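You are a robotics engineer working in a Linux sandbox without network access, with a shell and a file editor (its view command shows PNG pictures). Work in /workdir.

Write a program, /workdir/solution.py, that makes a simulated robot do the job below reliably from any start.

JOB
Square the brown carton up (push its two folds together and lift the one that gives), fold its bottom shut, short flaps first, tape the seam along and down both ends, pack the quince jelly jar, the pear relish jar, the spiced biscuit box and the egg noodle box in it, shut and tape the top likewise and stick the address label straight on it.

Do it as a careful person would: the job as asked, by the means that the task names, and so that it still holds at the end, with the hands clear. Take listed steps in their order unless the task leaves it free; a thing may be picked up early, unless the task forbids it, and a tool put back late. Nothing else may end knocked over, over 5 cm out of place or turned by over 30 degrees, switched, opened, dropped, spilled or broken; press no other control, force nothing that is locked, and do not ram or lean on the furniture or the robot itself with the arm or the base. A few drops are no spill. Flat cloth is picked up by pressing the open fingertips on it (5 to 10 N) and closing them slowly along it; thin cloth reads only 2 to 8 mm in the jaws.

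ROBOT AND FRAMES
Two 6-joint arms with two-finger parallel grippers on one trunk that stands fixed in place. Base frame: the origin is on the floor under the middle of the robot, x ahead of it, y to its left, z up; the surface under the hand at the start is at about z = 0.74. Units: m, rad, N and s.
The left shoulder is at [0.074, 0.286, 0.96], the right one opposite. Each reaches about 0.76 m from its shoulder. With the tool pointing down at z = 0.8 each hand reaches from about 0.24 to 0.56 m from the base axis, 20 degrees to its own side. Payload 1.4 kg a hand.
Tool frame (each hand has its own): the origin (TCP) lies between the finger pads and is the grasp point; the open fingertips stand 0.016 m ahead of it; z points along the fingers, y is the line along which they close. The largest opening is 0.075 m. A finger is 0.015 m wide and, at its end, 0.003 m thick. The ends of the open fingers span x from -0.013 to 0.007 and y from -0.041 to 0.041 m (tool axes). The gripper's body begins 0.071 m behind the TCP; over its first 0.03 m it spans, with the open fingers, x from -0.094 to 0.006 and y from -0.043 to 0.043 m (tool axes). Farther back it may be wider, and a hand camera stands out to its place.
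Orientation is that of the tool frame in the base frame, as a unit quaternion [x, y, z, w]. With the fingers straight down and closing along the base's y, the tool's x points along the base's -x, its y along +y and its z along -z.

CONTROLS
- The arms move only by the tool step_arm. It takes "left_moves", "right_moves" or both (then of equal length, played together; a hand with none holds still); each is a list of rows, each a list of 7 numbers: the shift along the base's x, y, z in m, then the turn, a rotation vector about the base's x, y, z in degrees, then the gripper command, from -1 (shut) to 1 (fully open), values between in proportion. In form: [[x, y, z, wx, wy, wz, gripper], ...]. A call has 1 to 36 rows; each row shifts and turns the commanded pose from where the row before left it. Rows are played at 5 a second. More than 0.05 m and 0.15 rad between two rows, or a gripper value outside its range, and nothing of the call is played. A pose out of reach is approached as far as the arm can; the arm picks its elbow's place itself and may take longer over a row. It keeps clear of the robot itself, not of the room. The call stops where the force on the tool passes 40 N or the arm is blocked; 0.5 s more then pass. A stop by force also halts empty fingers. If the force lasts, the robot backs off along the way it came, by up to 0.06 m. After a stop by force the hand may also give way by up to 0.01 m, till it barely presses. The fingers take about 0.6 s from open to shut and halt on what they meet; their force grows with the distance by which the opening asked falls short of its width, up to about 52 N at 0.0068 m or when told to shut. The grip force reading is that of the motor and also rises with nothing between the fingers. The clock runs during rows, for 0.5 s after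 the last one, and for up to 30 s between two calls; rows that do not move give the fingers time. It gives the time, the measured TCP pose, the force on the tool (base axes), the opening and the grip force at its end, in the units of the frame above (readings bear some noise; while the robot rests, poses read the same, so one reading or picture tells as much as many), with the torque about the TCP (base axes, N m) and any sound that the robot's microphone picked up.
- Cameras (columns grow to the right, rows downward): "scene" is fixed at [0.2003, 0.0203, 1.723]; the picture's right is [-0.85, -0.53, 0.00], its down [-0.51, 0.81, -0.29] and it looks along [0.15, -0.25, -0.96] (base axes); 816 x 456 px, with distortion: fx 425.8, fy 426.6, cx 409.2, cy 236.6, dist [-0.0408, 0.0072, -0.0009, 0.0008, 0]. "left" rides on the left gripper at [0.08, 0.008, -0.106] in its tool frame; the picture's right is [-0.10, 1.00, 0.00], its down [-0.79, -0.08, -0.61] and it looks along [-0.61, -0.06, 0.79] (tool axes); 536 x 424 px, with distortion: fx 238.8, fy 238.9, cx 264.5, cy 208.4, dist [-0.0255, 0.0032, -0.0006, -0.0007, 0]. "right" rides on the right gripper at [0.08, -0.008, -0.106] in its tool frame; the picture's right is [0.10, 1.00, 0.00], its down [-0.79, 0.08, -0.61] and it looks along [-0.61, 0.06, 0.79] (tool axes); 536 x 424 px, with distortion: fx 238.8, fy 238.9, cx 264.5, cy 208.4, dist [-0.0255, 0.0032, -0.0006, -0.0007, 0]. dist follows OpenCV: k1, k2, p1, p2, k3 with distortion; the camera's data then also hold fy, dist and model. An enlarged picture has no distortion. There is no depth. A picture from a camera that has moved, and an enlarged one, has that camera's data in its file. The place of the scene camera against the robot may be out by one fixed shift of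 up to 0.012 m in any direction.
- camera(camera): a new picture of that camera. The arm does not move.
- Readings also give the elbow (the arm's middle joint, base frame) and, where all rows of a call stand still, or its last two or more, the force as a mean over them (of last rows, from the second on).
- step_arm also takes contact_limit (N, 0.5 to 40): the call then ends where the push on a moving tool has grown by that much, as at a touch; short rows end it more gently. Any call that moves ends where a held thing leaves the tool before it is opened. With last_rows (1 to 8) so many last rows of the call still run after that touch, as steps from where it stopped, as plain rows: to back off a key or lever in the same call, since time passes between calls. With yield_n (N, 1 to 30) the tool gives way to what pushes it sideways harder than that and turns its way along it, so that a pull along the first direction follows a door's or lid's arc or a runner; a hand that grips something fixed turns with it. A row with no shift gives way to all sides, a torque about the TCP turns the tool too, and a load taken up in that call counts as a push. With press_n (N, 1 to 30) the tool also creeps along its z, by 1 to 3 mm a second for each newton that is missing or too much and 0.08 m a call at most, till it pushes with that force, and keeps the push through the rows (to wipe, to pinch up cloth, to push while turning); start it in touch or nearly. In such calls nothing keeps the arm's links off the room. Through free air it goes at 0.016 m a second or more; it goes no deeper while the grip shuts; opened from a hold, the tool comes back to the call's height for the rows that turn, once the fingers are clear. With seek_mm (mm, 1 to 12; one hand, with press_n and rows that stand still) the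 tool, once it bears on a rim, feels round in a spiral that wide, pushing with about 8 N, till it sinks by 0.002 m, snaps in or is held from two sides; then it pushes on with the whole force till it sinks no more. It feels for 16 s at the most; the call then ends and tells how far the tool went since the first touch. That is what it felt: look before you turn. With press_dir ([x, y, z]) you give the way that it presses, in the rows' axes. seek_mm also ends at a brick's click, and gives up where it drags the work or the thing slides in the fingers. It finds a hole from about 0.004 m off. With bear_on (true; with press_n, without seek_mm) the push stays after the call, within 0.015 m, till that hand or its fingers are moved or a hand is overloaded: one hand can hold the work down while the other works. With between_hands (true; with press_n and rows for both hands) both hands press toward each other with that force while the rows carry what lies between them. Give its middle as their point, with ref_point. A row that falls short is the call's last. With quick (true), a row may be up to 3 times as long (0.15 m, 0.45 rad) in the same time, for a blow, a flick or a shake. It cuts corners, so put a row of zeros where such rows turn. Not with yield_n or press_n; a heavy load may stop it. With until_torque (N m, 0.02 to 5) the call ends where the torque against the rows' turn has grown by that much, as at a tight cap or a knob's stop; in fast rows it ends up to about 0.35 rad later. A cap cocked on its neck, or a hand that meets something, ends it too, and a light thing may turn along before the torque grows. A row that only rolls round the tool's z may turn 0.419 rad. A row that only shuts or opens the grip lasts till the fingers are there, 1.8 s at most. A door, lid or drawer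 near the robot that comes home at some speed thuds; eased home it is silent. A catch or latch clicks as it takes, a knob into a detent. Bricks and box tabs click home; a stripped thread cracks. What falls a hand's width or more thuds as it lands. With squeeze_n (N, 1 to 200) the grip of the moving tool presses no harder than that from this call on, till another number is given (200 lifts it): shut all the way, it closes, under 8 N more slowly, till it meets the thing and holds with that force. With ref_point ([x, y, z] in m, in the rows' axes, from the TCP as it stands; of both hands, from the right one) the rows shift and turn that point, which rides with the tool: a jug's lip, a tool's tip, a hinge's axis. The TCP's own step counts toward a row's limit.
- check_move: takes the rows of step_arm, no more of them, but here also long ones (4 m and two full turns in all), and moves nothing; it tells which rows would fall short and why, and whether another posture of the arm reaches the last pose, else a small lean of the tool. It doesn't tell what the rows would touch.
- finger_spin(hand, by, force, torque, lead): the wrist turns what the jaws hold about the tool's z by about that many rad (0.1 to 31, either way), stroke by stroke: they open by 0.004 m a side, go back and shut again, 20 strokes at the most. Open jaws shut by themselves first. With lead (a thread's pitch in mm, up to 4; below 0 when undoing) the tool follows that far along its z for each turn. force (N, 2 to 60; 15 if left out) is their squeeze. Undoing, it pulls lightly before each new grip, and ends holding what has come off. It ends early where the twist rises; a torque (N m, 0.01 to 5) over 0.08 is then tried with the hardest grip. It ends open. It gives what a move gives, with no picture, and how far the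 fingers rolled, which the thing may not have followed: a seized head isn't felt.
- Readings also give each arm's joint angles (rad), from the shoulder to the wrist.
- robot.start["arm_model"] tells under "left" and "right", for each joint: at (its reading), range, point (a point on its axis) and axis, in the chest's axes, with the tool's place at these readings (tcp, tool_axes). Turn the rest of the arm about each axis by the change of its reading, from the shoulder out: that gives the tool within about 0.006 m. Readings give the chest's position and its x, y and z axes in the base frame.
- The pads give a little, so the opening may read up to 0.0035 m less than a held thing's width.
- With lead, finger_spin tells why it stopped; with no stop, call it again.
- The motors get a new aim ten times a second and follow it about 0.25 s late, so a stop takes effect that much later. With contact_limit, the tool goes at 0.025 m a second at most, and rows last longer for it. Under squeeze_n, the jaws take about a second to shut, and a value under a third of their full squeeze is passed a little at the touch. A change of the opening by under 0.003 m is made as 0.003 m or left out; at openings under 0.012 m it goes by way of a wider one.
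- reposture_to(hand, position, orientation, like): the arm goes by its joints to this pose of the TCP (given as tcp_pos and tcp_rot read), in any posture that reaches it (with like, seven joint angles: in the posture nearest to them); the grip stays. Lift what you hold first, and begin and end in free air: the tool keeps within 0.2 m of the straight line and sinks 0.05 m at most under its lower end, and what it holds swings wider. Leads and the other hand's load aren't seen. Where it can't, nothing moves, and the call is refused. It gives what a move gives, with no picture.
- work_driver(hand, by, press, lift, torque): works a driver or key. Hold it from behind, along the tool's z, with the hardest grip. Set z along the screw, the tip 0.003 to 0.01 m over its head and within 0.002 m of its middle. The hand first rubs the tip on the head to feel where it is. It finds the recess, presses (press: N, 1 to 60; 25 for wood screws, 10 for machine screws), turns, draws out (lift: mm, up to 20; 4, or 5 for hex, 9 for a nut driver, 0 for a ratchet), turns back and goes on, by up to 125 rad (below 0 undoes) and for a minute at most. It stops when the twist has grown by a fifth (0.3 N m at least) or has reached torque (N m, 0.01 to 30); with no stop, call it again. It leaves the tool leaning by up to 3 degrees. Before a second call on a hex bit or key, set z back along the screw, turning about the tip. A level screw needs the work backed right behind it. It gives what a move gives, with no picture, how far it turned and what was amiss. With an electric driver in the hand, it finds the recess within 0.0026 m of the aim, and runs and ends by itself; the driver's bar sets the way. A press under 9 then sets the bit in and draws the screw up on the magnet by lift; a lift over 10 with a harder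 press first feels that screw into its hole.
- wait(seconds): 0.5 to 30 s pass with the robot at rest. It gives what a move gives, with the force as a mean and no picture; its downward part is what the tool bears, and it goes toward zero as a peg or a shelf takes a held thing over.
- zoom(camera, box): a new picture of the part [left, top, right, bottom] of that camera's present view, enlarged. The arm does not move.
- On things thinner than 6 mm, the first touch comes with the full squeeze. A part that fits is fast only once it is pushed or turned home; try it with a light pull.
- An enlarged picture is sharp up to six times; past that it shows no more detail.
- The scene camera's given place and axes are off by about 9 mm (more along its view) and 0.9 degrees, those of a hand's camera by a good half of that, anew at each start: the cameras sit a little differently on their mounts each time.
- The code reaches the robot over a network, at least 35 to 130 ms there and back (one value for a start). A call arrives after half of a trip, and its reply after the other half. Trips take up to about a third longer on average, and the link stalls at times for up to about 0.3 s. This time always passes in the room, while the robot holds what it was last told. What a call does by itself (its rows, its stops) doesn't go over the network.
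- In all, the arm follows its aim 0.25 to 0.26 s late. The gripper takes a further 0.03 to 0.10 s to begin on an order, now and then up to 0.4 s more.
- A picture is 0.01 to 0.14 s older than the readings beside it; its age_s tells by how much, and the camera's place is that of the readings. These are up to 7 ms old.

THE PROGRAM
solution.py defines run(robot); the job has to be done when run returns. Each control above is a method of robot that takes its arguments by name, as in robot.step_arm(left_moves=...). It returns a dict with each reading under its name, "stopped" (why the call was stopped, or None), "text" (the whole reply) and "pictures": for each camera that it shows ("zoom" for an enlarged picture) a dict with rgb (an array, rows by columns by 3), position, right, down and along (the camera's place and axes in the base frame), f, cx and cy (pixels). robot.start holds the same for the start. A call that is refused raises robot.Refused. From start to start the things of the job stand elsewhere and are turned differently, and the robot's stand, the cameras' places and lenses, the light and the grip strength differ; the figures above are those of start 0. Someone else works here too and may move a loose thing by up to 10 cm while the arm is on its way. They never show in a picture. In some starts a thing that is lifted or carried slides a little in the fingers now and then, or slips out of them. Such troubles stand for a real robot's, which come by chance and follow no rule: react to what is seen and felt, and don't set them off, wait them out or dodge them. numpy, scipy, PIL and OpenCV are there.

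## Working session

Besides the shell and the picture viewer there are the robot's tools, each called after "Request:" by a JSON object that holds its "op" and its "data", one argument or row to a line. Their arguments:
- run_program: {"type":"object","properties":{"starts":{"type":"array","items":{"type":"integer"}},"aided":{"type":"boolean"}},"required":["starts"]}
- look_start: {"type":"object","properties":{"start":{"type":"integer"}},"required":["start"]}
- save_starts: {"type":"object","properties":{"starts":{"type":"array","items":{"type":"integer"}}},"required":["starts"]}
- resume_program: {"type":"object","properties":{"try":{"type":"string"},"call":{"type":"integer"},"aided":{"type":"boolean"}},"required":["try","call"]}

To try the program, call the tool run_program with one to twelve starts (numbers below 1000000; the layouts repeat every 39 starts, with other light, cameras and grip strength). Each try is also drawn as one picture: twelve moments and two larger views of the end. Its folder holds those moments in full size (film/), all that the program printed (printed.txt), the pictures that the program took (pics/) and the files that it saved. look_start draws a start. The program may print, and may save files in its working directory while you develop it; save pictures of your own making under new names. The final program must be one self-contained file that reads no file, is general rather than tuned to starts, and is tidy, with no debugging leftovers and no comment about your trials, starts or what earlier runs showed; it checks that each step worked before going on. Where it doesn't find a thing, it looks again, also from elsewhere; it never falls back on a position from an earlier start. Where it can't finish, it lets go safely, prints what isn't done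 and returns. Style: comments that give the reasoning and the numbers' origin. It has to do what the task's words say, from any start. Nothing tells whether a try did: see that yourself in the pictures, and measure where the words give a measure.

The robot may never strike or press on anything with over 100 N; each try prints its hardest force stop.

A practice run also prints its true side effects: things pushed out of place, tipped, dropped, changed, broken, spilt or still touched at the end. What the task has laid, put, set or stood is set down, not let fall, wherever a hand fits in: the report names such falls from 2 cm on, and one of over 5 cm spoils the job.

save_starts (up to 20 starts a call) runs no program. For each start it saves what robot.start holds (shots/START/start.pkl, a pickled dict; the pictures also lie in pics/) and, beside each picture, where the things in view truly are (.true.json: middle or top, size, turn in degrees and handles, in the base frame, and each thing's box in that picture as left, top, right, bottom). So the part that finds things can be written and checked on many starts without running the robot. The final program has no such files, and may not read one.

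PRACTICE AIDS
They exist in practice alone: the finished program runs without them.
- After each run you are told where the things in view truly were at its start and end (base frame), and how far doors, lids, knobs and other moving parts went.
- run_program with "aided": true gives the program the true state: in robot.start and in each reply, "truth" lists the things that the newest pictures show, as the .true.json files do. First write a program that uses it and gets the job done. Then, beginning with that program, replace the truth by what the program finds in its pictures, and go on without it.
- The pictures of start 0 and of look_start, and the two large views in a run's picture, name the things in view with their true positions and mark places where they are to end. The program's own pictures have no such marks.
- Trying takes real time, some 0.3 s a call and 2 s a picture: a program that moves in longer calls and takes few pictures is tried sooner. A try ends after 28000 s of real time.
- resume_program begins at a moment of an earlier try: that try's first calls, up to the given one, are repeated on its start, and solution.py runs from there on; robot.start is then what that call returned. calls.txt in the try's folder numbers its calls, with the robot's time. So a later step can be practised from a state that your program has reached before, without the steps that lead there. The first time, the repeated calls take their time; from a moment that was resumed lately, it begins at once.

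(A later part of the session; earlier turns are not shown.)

```bash
cd /workdir && cat src/h_square.py
```

```text
# ---------------------------------------------------------------- squaring the carton up
# Flat, the creases hold against more than a hand can push. So the left fold is backed by the
# parts board, the left hand pins the lower layer down, and the right one pushes and lifts.

def lower_wall(carton):
    """The frame on the table under the wall that a lying carton rests on; y points away from the robot."""
    return level(*(carton.flap("near", 0) @ (-DEEP / 2 * Z))[:2], heading(carton.pose.R[:, 0]), TABLE)


def beside_board(shop):
    """Where the lower wall lies with its fold at the board, and room for the left hand before it.

    If the card leaves too little of that, the carton is turned off the board's edge and goes as far
    out as the card lets it. The board then backs its near corner, and the card keeps it from swinging."""
    edge = shop.board.pose.R[:, 0] * -np.sign(shop.board.pose.R[1, 0])
    along = level(*(shop.board.pose.p + (0.105 + LONG) * edge)[:2], heading(edge), TABLE)
    out = along.R[:, 1] / along.R[0, 1]
    along = along + out * (max(0.465, shop.front(along.p[1]) + 0.15) - along.p[0])

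    def overrun(wall):
        corners = wall @ [(x, DEEP / 2 + FLAP, 0) for x in (-LONG, LONG + 2 * WIDE)]
        return (shop.card.pose.inv() @ corners)[:, 0].max() if shop.card.pose else -9

    def pin_room(wall):
        carton = shop.carton.but(pose=wall @ lower_wall(shop.carton).inv() @ shop.carton.pose)
        return shop.rank(shop.left, pin_options(shop, carton), mate=False)[0]

    if overrun(along) < -0.012:
        return along
    turned = [along.turned(rot(Z, -by), along @ vec(-LONG, -DEEP / 2 - FLAP, 0)) for by in (4, 8, 12, 16)]
    walls = [along - out * min(overrun(along) + 0.012, 0.026), *(wall - out * overrun(wall) for wall in turned)]
    return max(walls, key=lambda wall: min(0.2, pin_room(wall)))


def slide_to_board(shop):
    """Drag the flat carton under a fingertip till its left fold lies along the board."""
    rig, right, aim = shop.rig, shop.right, beside_board(shop)
    for tries in range(7):
        wall = lower_wall(shop.carton)
        off = aim.inv() @ wall
        askew = heading(off.R[:, 0])
        if abs(askew) < 4 + tries and off.p[0] < 0.014 and abs(off.p[1]) < 0.008 + 0.003 * tries:
            return
        # Held toward the corner that trails, it swings round when the other meets the board.
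        spot = vec(-0.03, -0.035 * np.sign(askew), 0.011)
        start, end = wall @ spot, aim @ (spot - 0.012 * X)
        options = []
        for R in (lean(bearing(right, start), tilt, roll) for tilt in (5, 15, 25, 35) for roll in range(-90, 91, 45)):
            options.append((R, [(at_point(point, R, foremost(R, -Z)), 0) for point in (start, end, end + 0.1 * Z)]))
        R = shop.choose(right, options)
        low = foremost(R, -Z)
        shop.go(right, at_point(start + 0.04 * Z, R, low), grip=0)
        if shop.carton_moved(right):
            continue
        rig.move(right, at_point(start, R, low), step=0.012)
        rig.move(right, right.target, force=-7 * Z, rows=2)
        rig.move(right, at_point(end, R, low), force=-7 * Z + 1.5 * unit(end - start), step=0.008)
        rig.move(right, at_point(aim @ spot, R, low), rows=3)
        rig.move(right, right.target + 0.1 * Z)
        shop.carton = shop.carton.but(pose=aim @ wall.inv() @ shop.carton.pose)
        shop.see_carton(right, shift=0.015)
    raise Trouble("the flat carton does not slide to the board")


def overlap(R, ahead):
    """How far closed fingertips that slide on the table reach over the edge of a sheet when they meet it."""
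    face = np.array([[x, y, TIP[2]] for x in np.linspace(-0.008, 0.006, 29) for y in np.linspace(-0.003, 0.003, 13)]) @ R.T
    return (face @ ahead).max() - (face @ ahead)[face[:, 2] < face[:, 2].min() + SHEET].max()


def pin_options(shop, carton):
    """The left hand's holds on the lower long flap. While the carton is flat, only the 4 mm are
    free by which that juts out under the short flap, and the fingertips are wedged onto these."""
    wall = lower_wall(carton)
    flat, ahead = carton.skew > 70, wall.R[:, 1]
    edge = wall @ (vec(0.02, -DEEP / 2 - FLAP, 0) if flat else vec(0.035, 0.012 - DEEP / 2 - FLAP, SHEET))
    swept = [shape for skew in (70, 45, 20, 0) for shape in (carton.resting(skew).leaf(side) for side in ("left", "far"))]
    holds = []
    for azimuth in range(-60, 11, 10):
        for R in (lean(heading(ahead) + azimuth, tilt, roll) for tilt in range(25, 61, 5) for roll in range(-180, 180, 5 if flat else 30)):
            # With its straight edge lowermost, a finger does not ride up onto the sheet.
            if not flat or R[2, 0] > 0 and 0.002 < overlap(R, ahead) < 0.0036:
                low = foremost(R, -Z)
                contact = edge - ahead * ((R @ (foremost(R, ahead) - low)) @ ahead - overlap(R, ahead))
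                # Short of the edge the hand stands more upright, so that the wrist comes no nearer to the body.
                holds.append((at_point(contact, R, low), at_point(contact - 0.011 * ahead, rot(wall.R[:, 0], -3) @ R, low), low))
    # Where the room is tight, the rising flaps may brush the hand: they give way at their creases.
    for brush in np.arange(0, 0.021, 0.005):
        flaps = moved(Pose(brush * ahead), swept)
        options = [(hold, [(hold[0], 0, *flaps), (hold[1], 0)]) for hold in holds]
        if shop.rank(shop.left, options, mate=False)[0] > 0.2:
            break
    return options


def pin_lower_flap(shop):
    """Press the left fingertips on the lower long flap, and return the pose from which they came."""
    rig, left = shop.rig, shop.left
    flat, ahead = shop.carton.skew > 70, lower_wall(shop.carton).R[:, 1]
    pose, short, low = shop.choose(left, pin_options(shop, shop.carton))
    shop.go(left, short + 0.025 * Z, grip=0)
    if not flat:
        rig.move(left, pose + 0.006 * Z, pose, step=0.008)
        rig.play({left: [left.goal] * 3}, {left: (low, -8 * Z)})
        return short
    rig.move(left, short, step=0.008)
    rig.settle(left)
    # Friction may hold the fingertips short of the edge; they are then aimed farther by as much.
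    beyond = 0.004
    for _ in range(3):
        rig.play({left: left.line(pose + beyond * ahead, rows=5)}, {left: [(low, 1.5 * ahead - 1.5 * Z)]})
        rig.play({left: [left.goal] * 3}, {left: (low, 3 * ahead - 5 * Z)})
        lag = (pose.p - left.pose.p) @ ahead
        log('PIN', round(lag, 4))
        if lag < 0.001:
            break
        beyond += lag + 0.004
    return short


def push_folds(shop):
    """Push the right fold toward the left one and up, with the pad of a leaning finger."""
    rig, left, right = shop.rig, shop.left, shop.right
    wall, opened = lower_wall(shop.carton), 90 - shop.carton.skew
    along, ahead = wall.R[:, 0], wall.R[:, 1]

    def fold(angle):
        return wall @ vec(LONG + 2 * WIDE * cos(angle) + SHEET * sin(angle), -0.015,
                          SHEET + 2 * WIDE * sin(angle) - SHEET * cos(angle))

    seat = min(0.016, fold(opened)[2] - TABLE - 0.002)  # the pad reaches so far past the fold
    options = []
    for forward_tilt in (0, 10, 20, 30):
        for side_tilt in (20, 28):
            R = rot(along, forward_tilt) @ axes(-Z * cos(side_tilt) - along * sin(side_tilt), x=-ahead)
            pad = vec(0.006 if forward_tilt else 0, np.sign(R[:, 1] @ along) * WIDEST / 2, TIP[2] - seat)
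            options.append(((R, pad), [(at_point(fold(angle) + gap * along, R, pad), WIDEST)
                                       for angle, gap in ((opened, 0.012), (45, 0), (96, 0))]))
    R, pad = shop.choose(right, options, shop.room(shop.gun_board), mate=False)
    shop.go(right, at_point(fold(opened) + 0.012 * along + 0.03 * Z, R, pad), grip=WIDEST)
    rig.move(right, at_point(fold(opened) + 0.012 * along, R, pad), step=0.01)
    rig.settle(right)
    first = 4 if opened < 8 else 1
    rig.play({right: right.line(at_point(fold(opened) - 0.003 * along, R, pad), rows=6)},
             {right: (pad, -first * along - 1.5 * (opened < 8) * Z)})
    shop.see_carton(left, skew=2)
    shop.maybe = [shop.carton.resting(skew) for skew in (40, 25, 55, 70, 85)]
    short = pin_lower_flap(shop)
    start = right.pose @ pad - fold(opened)
    # The creases yield at about 0.4 N m in all; the board slides at 7.5 N.
    angles = np.r_[opened, opened, opened, steps(opened, 40, 3), steps(max(opened, 40), 96, 5)]
    forces = [(pad, -np.interp(angle, (25, 45, 65, 92), (7, 4.8, 3, 1.8)) * along) for angle in angles]
    rig.play({right: [right.solve(at_point(start + fold(angle), R, pad)) for angle in angles]}, {right: forces})
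    rig.robot.wait(seconds=6)  # a crease takes a set only by and by
    shop.note("pushed")
    rig.move(right, *(at_point(start + fold(angle) + gap * along, R, pad) for angle, gap in ((75, 0.01), (60, 0.025), (55, 0.05))),
             step=0.012)
    rig.play({left: left.line(short + 0.01 * Z, short + 0.025 * Z, step=0.012),
              right: right.line(right.target + 0.08 * Z + 0.03 * along)})


def open_carton(shop):
    """Open the flat carton so far that it can stand; it springs back by some 40 degrees."""
    for _ in range(4):
        if shop.carton.skew < 48:
            break
        if shop.carton.skew > 75:
            shop.park(shop.left)
            slide_to_board(shop)
        push_folds(shop)
        shop.see_carton(guesses=shop.maybe, skew=6)
        shop.see_carton(shop.right, skew=3)
    if shop.carton.skew > 56:
        raise Trouble("the flat carton does not open")
    shop.park(shop.left)
```

```bash
cd /workdir && cat src/f_things.py && cat src/d_space.py
```

```text
# ---------------------------------------------------------------- the things on the table
# Sizes are measured in calibrated pictures. Each thing's frame lies under its middle.

def level(x, y, yaw, z=0.0):
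    return Pose((x, y, z), rot(Z, yaw))


def moved(pose, shapes):
    copies = [copy.copy(shape) for shape in shapes]
    for shape in copies:
        shape.pose = pose @ shape.pose
    return copies


def block(size, paint, x=0.0, y=0.0, z=0.0):
    return Box(Pose((x, y, z + size[2] / 2)), size, paint)


def can(radius, height, paint, x=0.0, y=0.0, z=0.0):
    return Can(Pose((x, y, z + height / 2)), radius, height, paint)


class Thing:
    """A rigid thing standing on a level. It looks the same after a turn by period.

    patch tells how to seek it in a colour map: paint, height, size and the patch's middle."""

    def __init__(self, name, parts, patch, floor=BOARD, period=180, weight=0.0, middle=(0, 0, 0.03)):
        self.name, self.parts, self.patch, self.floor, self.period = name, parts, patch, floor, period
        self.weight, self.middle = weight, vec(*middle)
        self.pose, self.astray = None, False

    @property
    def balls(self):
        return np.vstack([part.balls() for part in self.parts if part.half.min() > 0.002])

    @property
    def shapes(self):
        return [] if self.pose is None else moved(self.pose, self.parts)

    @property
    def place(self):
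        return vec(*self.pose.p[:2], heading(self.pose.R[:, 0]))

    def model(self, values):
        return moved(level(*values, self.floor), self.parts)

    def fit(self, views, guess, others=(), spread=(0.012, 0.012, 8)):
        fit = Fit(self.model, guess, spread, views, others, spacing=max(0.005, max(self.patch[2]) / 30))
        inside = vec(*fit.values[:2], self.floor + self.patch[1] / 2, 0)[None]
        if any(shape.gaps(inside) < -0.002 for shape in others):
            fit.quality = fit.evidence = 0.0  # it has latched on to another thing
        return fit

    def seek(self, views, others=(), near=None, reach=9, count=4):
        """The best fit among so many places where its colours are, or None."""
        paint, height, size, *offset = self.patch
        yaws = np.arange(0, 180, 10) if self.period else [0]
        shares = colour_map(views, paint, self.floor + height, others if self.weight else ())
        cells = np.column_stack([MAP.reshape(-1, 2), np.tile((self.floor + height / 2, 0), (shares.size, 1))])
        for shape in others:
            shares[shape.gaps(cells).reshape(shares.shape) < -0.001] = 0
        fits = []
        for x, y, yaw in patches(shares, size, yaws, near, reach, count):
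            for turned in range(0, max(self.period, 1), 180):
                at = level(x, y, yaw + turned) @ -vec(*(offset or (0, 0)), 0)
                fits.append(self.fit(views, (*at[:2], yaw + turned), others))
        return max((fit for fit in fits if fit.quality), key=lambda fit: fit.evidence, default=None)

    def put(self, fit):
        """Of the turns that look alike, it keeps the one nearest to what it had."""
        x, y, yaw = fit.values
        before = yaw if self.pose is None else self.place[2]
        self.pose = level(x, y, before + wrap(yaw - before, self.period) if self.period else 0, self.floor)


class Good(Thing):
    """A thing to be packed, which may topple if it is dropped.

    ways are how it can rest, upright first, each as its size, parts, patch and period. In the others
    it is righted by a quarter turn about its y axis that brings x to the top, or by two such turns."""

    def __init__(self, name, ways, weight):
        super().__init__(name, None, None, weight=weight)
        self.ways = ways
        self.rest(0)

    def rest(self, way):
        self.way = way
        self.size, self.parts, self.patch, self.period = self.ways[way]

    def fit(self, *args):
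        """Wood has a jar's colours and its grain has edges; but its contrast is about 0.4, and a good's 0.8 or more."""
        fit = super().fit(*args)
        if fit.quality:
            share = min(1, fit.contrast() / 0.8) ** 2
            fit.quality, fit.evidence = share * fit.quality, share * fit.evidence
        return fit

    def seek_ways(self, views, others, floor_under, near, reach, least):
        """Put it on the face and in the place that fit the views best; False if no fit's quality is above least."""
        found = []
        for way, self.floor in itertools.product(range(len(self.ways)), (BOARD, TABLE)):
            self.rest(way)
            fit = self.seek(views, others, near, reach, 6)
            if fit and fit.quality > least and floor_under(fit.values) == self.floor:
                found.append((fit.quality + 0.03 * (way == 0), way, self.floor, fit))
        log('WAYS', reach, [(round(f[0], 2), f[1], f[3].values.round(3).tolist(), round(f[3].evidence, 2)) for f in sorted(found, key=lambda f: -f[0])])
        if found:
            _, way, self.floor, fit = max(found, key=lambda each: each[0])
            self.rest(way)
            self.put(fit)
        return bool(found)


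def jar():
    parts = [can(0.0245, 0.052, "amber or red"), can(0.0232, 0.0095, "lid", z=0.0585)]
    lying = moved(Pose((-0.034, 0, 0.025), rot(Y, 90)), parts)
    return Good("a jar", [((0.05, 0.05, 0.068), parts, ("amber or red", 0.047, (0.045, 0.045)), 0),
                          ((0.068, 0.05, 0.05), lying, ("amber or red", 0.032, (0.062, 0.045)), 360)], 1.6)


def packet(name, paint, *sizes):
    return Good(name, [(size, [block(size, paint)], (paint, size[2] - 0.011, size[:2]), 180) for size in sizes], 0.8)


def slab(name, size):
    return Thing(name, [block(size, "tan")], ("not table", size[2], size[:2]), floor=TABLE)


# The tape gun lies on its side; x runs along its handle toward the roller.
ROLLER = vec(0.1425, -0.052, 0.029)
HUB = (0.03, 0.01)
GUN = [block((0.12, 0.024, 0.028), "blue", -0.094, -0.0175, 0.015), can(0.0535, 0.047, "orange or glare", *HUB, 0.005),
       can(0.036, 0.002, "blue or glare", *HUB, 0.052), can(0.01, 0.051, "black", *ROLLER[:2], 0.003),
       block((0.05, 0.04, 0.047), None, 0.12, -0.018, 0.005)]

# The label lies on its feeder and overhangs it toward -x.
LABEL = vec(0.114, 0.076, 0.0002)
FEEDER = [block((0.1065, 0.118, 0.073), "black", 0.031), block(LABEL, "white", z=0.0745)]

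# The instruction card is a tent of two sheets, with its origin under the middle of its front edge.
CARD = [Box(Pose((0.0965 + 0.048 * side, 0, 0.1325), rot(Y, -20 * side)), (0.003, 0.44, 0.282)) for side in (-1, 1)]

# The carton: half its length and half its width between the creases, and its walls' height.
LONG, WIDE, DEEP = 0.095, 0.0675, 0.101
SHEET, FLAP = 0.0035, 0.0685
SIDES = "left", "right", "near", "far"


class Carton:
    """Its pose lies in the middle of the rim that is worked on, with x along the long walls to
    the right and z out of that end. skew (degrees) shifts the far wall to the right. folds are
    that end's flap angles, from 0 (open) to 90 (shut); floored says that the other end is shut."""

    def __init__(self, pose, skew=0.0, floored=False):
        self.pose, self.skew, self.floored = pose, skew, floored
        self.folds = dict.fromkeys(SIDES, 0.0)

    def but(self, **changes):
        """A copy with other flap angles (by side), pose, skew or floored."""
        other = copy.copy(self)
        other.folds = {side: changes.pop(side, angle) for side, angle in self.folds.items()}
        other.__dict__.update(changes)
        return other

    @property
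    def across(self):
        """The direction of the short walls in its own axes."""
        return vec(sin(self.skew), cos(self.skew), 0)

    def flap(self, side, angle=None):
        """A flap's frame: on its crease, with y out of its outer face and z along it."""
        angle = self.folds[side] if angle is None else angle
        sign = 1 if side in ("right", "far") else -1
        if side in ("left", "right"):
            # The short flaps are creased lower by the sheet's thickness, to lie under the long ones.
            middle, out = sign * LONG * X - 0.004 * Z, sign * cross(self.across, Z)
        else:
            middle, out = sign * WIDE * self.across, sign * Y
        along, out_now = Z * cos(angle) - out * sin(angle), out * cos(angle) + Z * sin(angle)
        return self.pose @ Pose(middle + out * SHEET / 2, np.column_stack([cross(out_now, along), out_now, along]))

    def leaf(self, side, angle=None):
        width = 2 * (WIDE if side in ("left", "right") else LONG) - 0.005
        return Box(self.flap(side, angle) @ Pose(FLAP / 2 * Z), (width, SHEET, FLAP), "tan")

    @property
    def walls(self):
        """The walls with what is at the other end: open flaps or the floor."""
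        shapes = []
        for side in SIDES:
            crease = self.flap(side, 0)
            width, height = (2 * WIDE, DEEP - 0.008) if side in ("left", "right") else (2 * LONG, DEEP)
            shapes.append(Box(crease @ Pose(-height / 2 * Z), (width, SHEET, height), "tan"))
            if not self.floored:
                shapes.append(Box(crease @ Pose(-(height + FLAP / 2) * Z), (width - 0.005, SHEET, FLAP), "tan"))
        if self.floored:
            shapes.append(Box(self.pose @ Pose((0.002 - DEEP) * Z), (2 * LONG + SHEET, 2 * WIDE + SHEET, 0.008), "tan"))
        return shapes

    def without(self, *sides):
        return self.walls + [self.leaf(side) for side in SIDES if side not in sides]

    @property
    def shapes(self):
        return self.without()

    def under(self, point, margin=0.0):
        """Whether a point is in or over the opening, or within a margin of it."""
        return (np.abs(self.pose.inv() @ point)[:2] < (LONG + margin, WIDE + margin)).all()

    @property
    def lying(self):
        return self.pose.R[2, 2] < 0.5

    @property
    def lowest(self):
        return min(shape.corners()[:, 2].min() for shape in self.walls)

    def resting(self, skew=None):
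        """A copy set on the table; if it lies, another skew leaves the lower wall in its place."""
        other = self.but(skew=self.skew if skew is None else skew)
        if self.lying:
            other.pose = other.pose + (self.flap("near").p - other.flap("near").p)
        other.pose = other.pose + (TABLE - other.lowest) * Z
        return other

    def varied(self, x, y, yaw, skew, *folds):
        """A copy shifted, turned about the upright, skewed and folded by so much more."""
        pose = self.pose.turned(rot(Z, yaw), self.pose @ (-DEEP / 2 * Z)) + (x, y, 0)
        other = self.but(pose=pose, **{side: self.folds[side] + more for side, more in zip(SIDES, folds)})
        return other.resting(self.skew + skew)


# ---------------------------------------------------------------- keeping clear
# The arms are covered with balls (rows of x, y, z, radius) and the room with boxes.

class Box:
    """A block, as an obstacle and as a part of what the cameras look for; paint is its colour."""

    def __init__(self, pose, size, paint=None):
        self.pose, self.half, self.paint = pose, np.asarray(size, float) / 2, paint

    def beyond(self, points):
        return np.abs(points) - self.half

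    def gaps(self, balls):
        beyond = self.beyond((balls[:, :3] - self.pose.p) @ self.pose.R)
        return np.linalg.norm(np.maximum(beyond, 0), axis=1) + np.minimum(beyond.max(1), 0) - balls[:, 3]

    def corners(self):
        return self.pose @ (self.half * [[x, y, z] for x in (-1, 1) for y in (-1, 1) for z in (-1, 1)])

    def balls(self):
        """Balls that about fill it."""
        radius = max(0.012, self.half.min())
        spans = np.maximum(self.half - radius, 0)
        grid = np.stack(np.meshgrid(*(np.linspace(-s, s, 1 + math.ceil(s / radius) * 2) for s in spans)), -1).reshape(-1, 3)
        grid = grid[self.beyond(grid)[:, 0] < 1e-4 - min(radius, self.half[0])]
        return np.column_stack([self.pose @ grid, np.full(len(grid), radius)])

    def edges(self, eye, spacing):
        """Points on the edges, as shares of the half sizes, and the edges' directions."""
        points, along = [], []
        for k in range(3):
            count = int(2 * self.half[k] / spacing)
            for a, b in ((1, 1), (1, -1), (-1, 1), (-1, -1)):
                points += [np.roll([(2 * i + 1) / count - 1, a, b], k) for i in range(count)]
                along += [self.pose.R[:, k]] * count
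        return np.array(points), np.array(along)

    def spans(self, eye, rays):
        """Where rays enter and leave each pair of faces, and the normals where they enter."""
        sign = np.copysign(1, rays)
        normals = -sign[:, :, None] * np.eye(3)
        return (-sign * self.half - eye) / (rays + 1e-12), (sign * self.half - eye) / (rays + 1e-12), normals

    def cast(self, eye, rays):
        """How far unit rays go till they meet it (9 m if they do not), and its normal there."""
        enter, leave, normals = self.spans(self.pose.inv() @ eye, rays @ self.pose.R)
        depth = enter.max(1)
        return (np.where((depth < leave.min(1)) & (depth > 0), depth, 9),
                normals[np.arange(len(rays)), enter.argmax(1)] @ self.pose.R.T)


class Can(Box):
    """A cylinder about its z axis."""

    def __init__(self, pose, radius, height, paint=None):
        super().__init__(pose, (2 * radius, 2 * radius, height), paint)

    def beyond(self, points):
        return np.column_stack([np.hypot(points[:, 0], points[:, 1]), np.abs(points[:, 2])]) - self.half[1:]

    def edges(self, eye, spacing):
        eye = self.pose.inv() @ eye
        graze = math.acos(min(1, self.half[0] / math.hypot(eye[0], eye[1])))
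        count = int(2 * self.half[2] / spacing)
        rims = [(a, z, 0) for z in (-1, 1) for a in np.arange(0, 2 * math.pi, spacing / self.half[0])]
        sides = [(math.atan2(eye[1], eye[0]) + a, (2 * i + 1) / count - 1, 1)
                 for a in (-graze, graze) for i in range(count)]
        angle, z, upright = np.array(rims + sides).T
        along = np.column_stack([-np.sin(angle) * (1 - upright), np.cos(angle) * (1 - upright), upright])
        return np.column_stack([np.cos(angle), np.sin(angle), z]), along @ self.pose.R.T

    def spans(self, eye, rays):
        enter, leave, normals = super().spans(eye, rays)
        flat = (rays[:, :2] ** 2).sum(1) + 1e-12
        middle = -rays[:, :2] @ eye[:2] / flat
        square = middle ** 2 - (eye[:2] @ eye[:2] - self.half[0] ** 2) / flat
        half = np.copysign(np.sqrt(np.abs(square)), square)
        enter[:, :2], leave[:, :2] = (middle - half)[:, None], (middle + half)[:, None]
        normals[:, 0] = (eye + enter[:, :1] * rays) * (1, 1, 0) / self.half[0]
        return enter, leave, normals


TABLE_TOP = Box(Pose((0.7, 0, TABLE - 0.05)), (1.05, 3, 0.1))
CHEST = Box(Pose((0, 0, 0.85)), (0.33, 0.8, 0.14))  # with the margin that check_move shows round it


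def string_of(start, end, radius, count):
    return np.column_stack([np.linspace(start, end, count), np.full(count, radius)])


def placed(pose, balls):
    return np.column_stack([pose @ balls[:, :3], balls[:, 3]])


# A finger is a flat triangle, straight along x = 0.006: its z, how far it spans toward -x, and
# half its thickness. The inner face is at y = 0.
FINGER = np.vstack([string_of((0.006 - half, half, z), (half - span, half, z), half, 2 + int(span / 0.018))
                    for z, span, half in ((0.0145, 0.008, 0.0015), (0.007, 0.014, 0.002), (0, 0.02, 0.0025),
                                          (-0.01, 0.029, 0.004), (-0.02, 0.038, 0.005), (-0.03, 0.049, 0.007),
                                          (-0.042, 0.062, 0.009), (-0.063, 0.096, 0.0125))])
PALM = np.vstack([string_of((-0.082, y, -0.085), (-0.008, y, -0.085), 0.016, 5) for y in (-0.03, 0, 0.03)]
                 + [string_of((-0.044, 0, -0.11), (-0.044, 0, -0.14), 0.032, 2), [[-0.083, 0, -0.103, 0.017]],
                    string_of((0, 0, -0.125), (0.06, 0, -0.125), 0.011, 4), [[0.085, 0, -0.12, 0.021]]])


def hand_balls(width):
    finger = FINGER + (0, width / 2, 0, 0)
    return np.vstack([finger, finger * (1, -1, 1, 1), PALM])


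def arm_balls(arm, q, width=None):
    """Balls round the hand, what it holds, the wrist and the forearm; and round the upper arm."""
    points, spins, tool = chain(arm.side, q)
    hand = placed(tool, np.vstack([hand_balls(arm.grip if width is None else width), arm.held]))
    wrist = string_of(points[4] - 0.03 * spins[4], points[4] + 0.03 * spins[4], 0.036, 3)
    return (np.vstack([hand, wrist, string_of(points[3], points[2], 0.05, 6)]),
            string_of(points[1], points[2], 0.05, 6))


def ball_gap(these, those):
    return (np.linalg.norm(these[:, None, :3] - those[:, :3], axis=2) - these[:, 3:] - those[:, 3]).min()


def clearance(arm, q, boxes, others=None, width=None, touched=()):
    """The least gap between the arm and the boxes, the robot's body, its own upper arm and the balls others.

    The fingertips may meet the boxes touched; from there on the gap has to open like a cone."""
    balls, upper = arm_balls(arm, q, width)
    gaps = [box.gaps(balls).min() for box in boxes] + [ball_gap(balls[:-6], upper) + 0.02]
    if CHEST.gaps(balls).min() < 0.05:
        # The robot halts an arm before its body, and goes by the motors' readings in that: it is a hard limit.
        gap = CHEST.gaps(arm_balls(arm, q - arm.offset, width)[0]).min()
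        gaps.append(0.012 + min(gap, 5 * gap))
    if others is not None:
        near = others[np.linalg.norm(others[:, :3] - balls[0, :3], axis=1) < 0.6]
        gaps += [ball_gap(balls, near) - 0.01] if len(near) else []
    behind = np.ones(len(balls))
    behind[:2 * len(FINGER)] = np.tile(TIP[2] - FINGER[:, 2], 2)
    gaps += [(box.gaps(balls) * np.maximum(1, 0.07 / behind))[behind > 0.02].min() for box in touched]
    return min(gaps)


def load_line(arm, start, end, arch):
    """Joint angles, one set a row, that take the load straight to its goal, so much higher in between.

    The wrist's joints turn evenly; the other three are solved for the load's middle (Newton's method)."""
    middle = arm.hold @ arm.load.middle
    first, last = (forward(arm.side, q) @ middle for q in (start, end))

    def posture(share):
        q, wanted = start + (end - start) * share, first + (last - first) * share + arch * abs(sin(180 * share)) ** 0.5 * Z
        for _ in range(6):
            points, spins, tool = chain(arm.side, q)
            levers = np.cross(spins[:3], tool @ middle - points[:3])
            q[:3] += np.clip(np.linalg.lstsq(levers.T, wanted - tool @ middle, rcond=None)[0], -0.3, 0.3)
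        return q

    return rows_along(arm.side, posture)


def find_way(arm, start, end, boxes, others, margin=0.03):
    """Joint angles, one set a row, of a free way from start to end (at worst by RRT-Connect, then shortened).

    It keeps the margin off everything, less only as it nears an end that is itself closer."""
    reach = vec(0.45, 0.4, 0.35, 0.22, 0.18, 0.1 + 0.15 * bool(len(arm.held)))  # m of travel per rad
    ends = [(q, clearance(arm, q, boxes, others) - 0.003) for q in (start, end)]

    def free(q):
        wanted = min([margin] + [gap + 5 * margin * norm((q - at) * reach) for at, gap in ends])
        return clearance(arm, q, boxes, others) >= wanted

    def open_between(a, b):
        count = 1 + int(norm((b - a) * reach) / 0.015)
        return all(free(a + (b - a) * k / count) for k in sorted(range(1, count + 1), key=lambda k: -(k & -k)))

    def through(*corners):
        return [q for a, b in itertools.pairwise(corners) for q in joint_line(arm.side, a, b) + [b]]

    # A load goes no higher and no farther afield than it must, so that a fall does the least harm.
    for arch in (0, 0.015, 0.03, 0.05, 0.07, 0.1, 0.13) if arm.load and arm.load.weight else ():
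        rows = load_line(arm, start, end, arch)
        if (min(map(arm.room, rows)) > min(0.05, arm.room(start), arm.room(end)) - 0.01
                and all(norm((b - a) * reach) < 0.1 and open_between(a, b) for a, b in itertools.pairwise([start, *rows]))):
            log('   LOW', arch)
            return rows + [end]
    if open_between(start, end):
        return through(start, end)
    chance = np.random.default_rng(int(1e6 * abs(start.sum())))
    trees = [[[start]], [[end]]]
    for attempt in range(500):
        mine, theirs = trees[attempt % 2], trees[1 - attempt % 2]
        aim = start + (end - start) * chance.random() + chance.normal(size=6) * chance.uniform(0.03, 0.2) / reach
        aim = np.clip(aim, RANGE[:, 0] + arm.offset, RANGE[:, 1] + arm.offset)
        branch = min(mine, key=lambda b: norm((b[-1] - aim) * reach))
        new = branch[-1] + (aim - branch[-1]) * min(1, 0.12 / norm((aim - branch[-1]) * reach))
        if not open_between(branch[-1], new):
            continue
        mine.append(branch + [new])
        meeting = min(theirs, key=lambda b: norm((b[-1] - new) * reach))
        if open_between(new, meeting[-1]):
            way = (mine[-1] + meeting[::-1])[::-1 if attempt % 2 else 1]
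            short = [0]
            while short[-1] < len(way) - 1:
                short.append(next((k for k in range(len(way) - 1, short[-1] + 1, -1)
                                   if open_between(way[short[-1]], way[k])), short[-1] + 1))
            return through(*(way[k] for k in short))
    if margin > 0.005:
        return find_way(arm, start, end, boxes, others, margin / 2.5)
    raise Trouble(f"the {arm.name} arm finds no free way")
```

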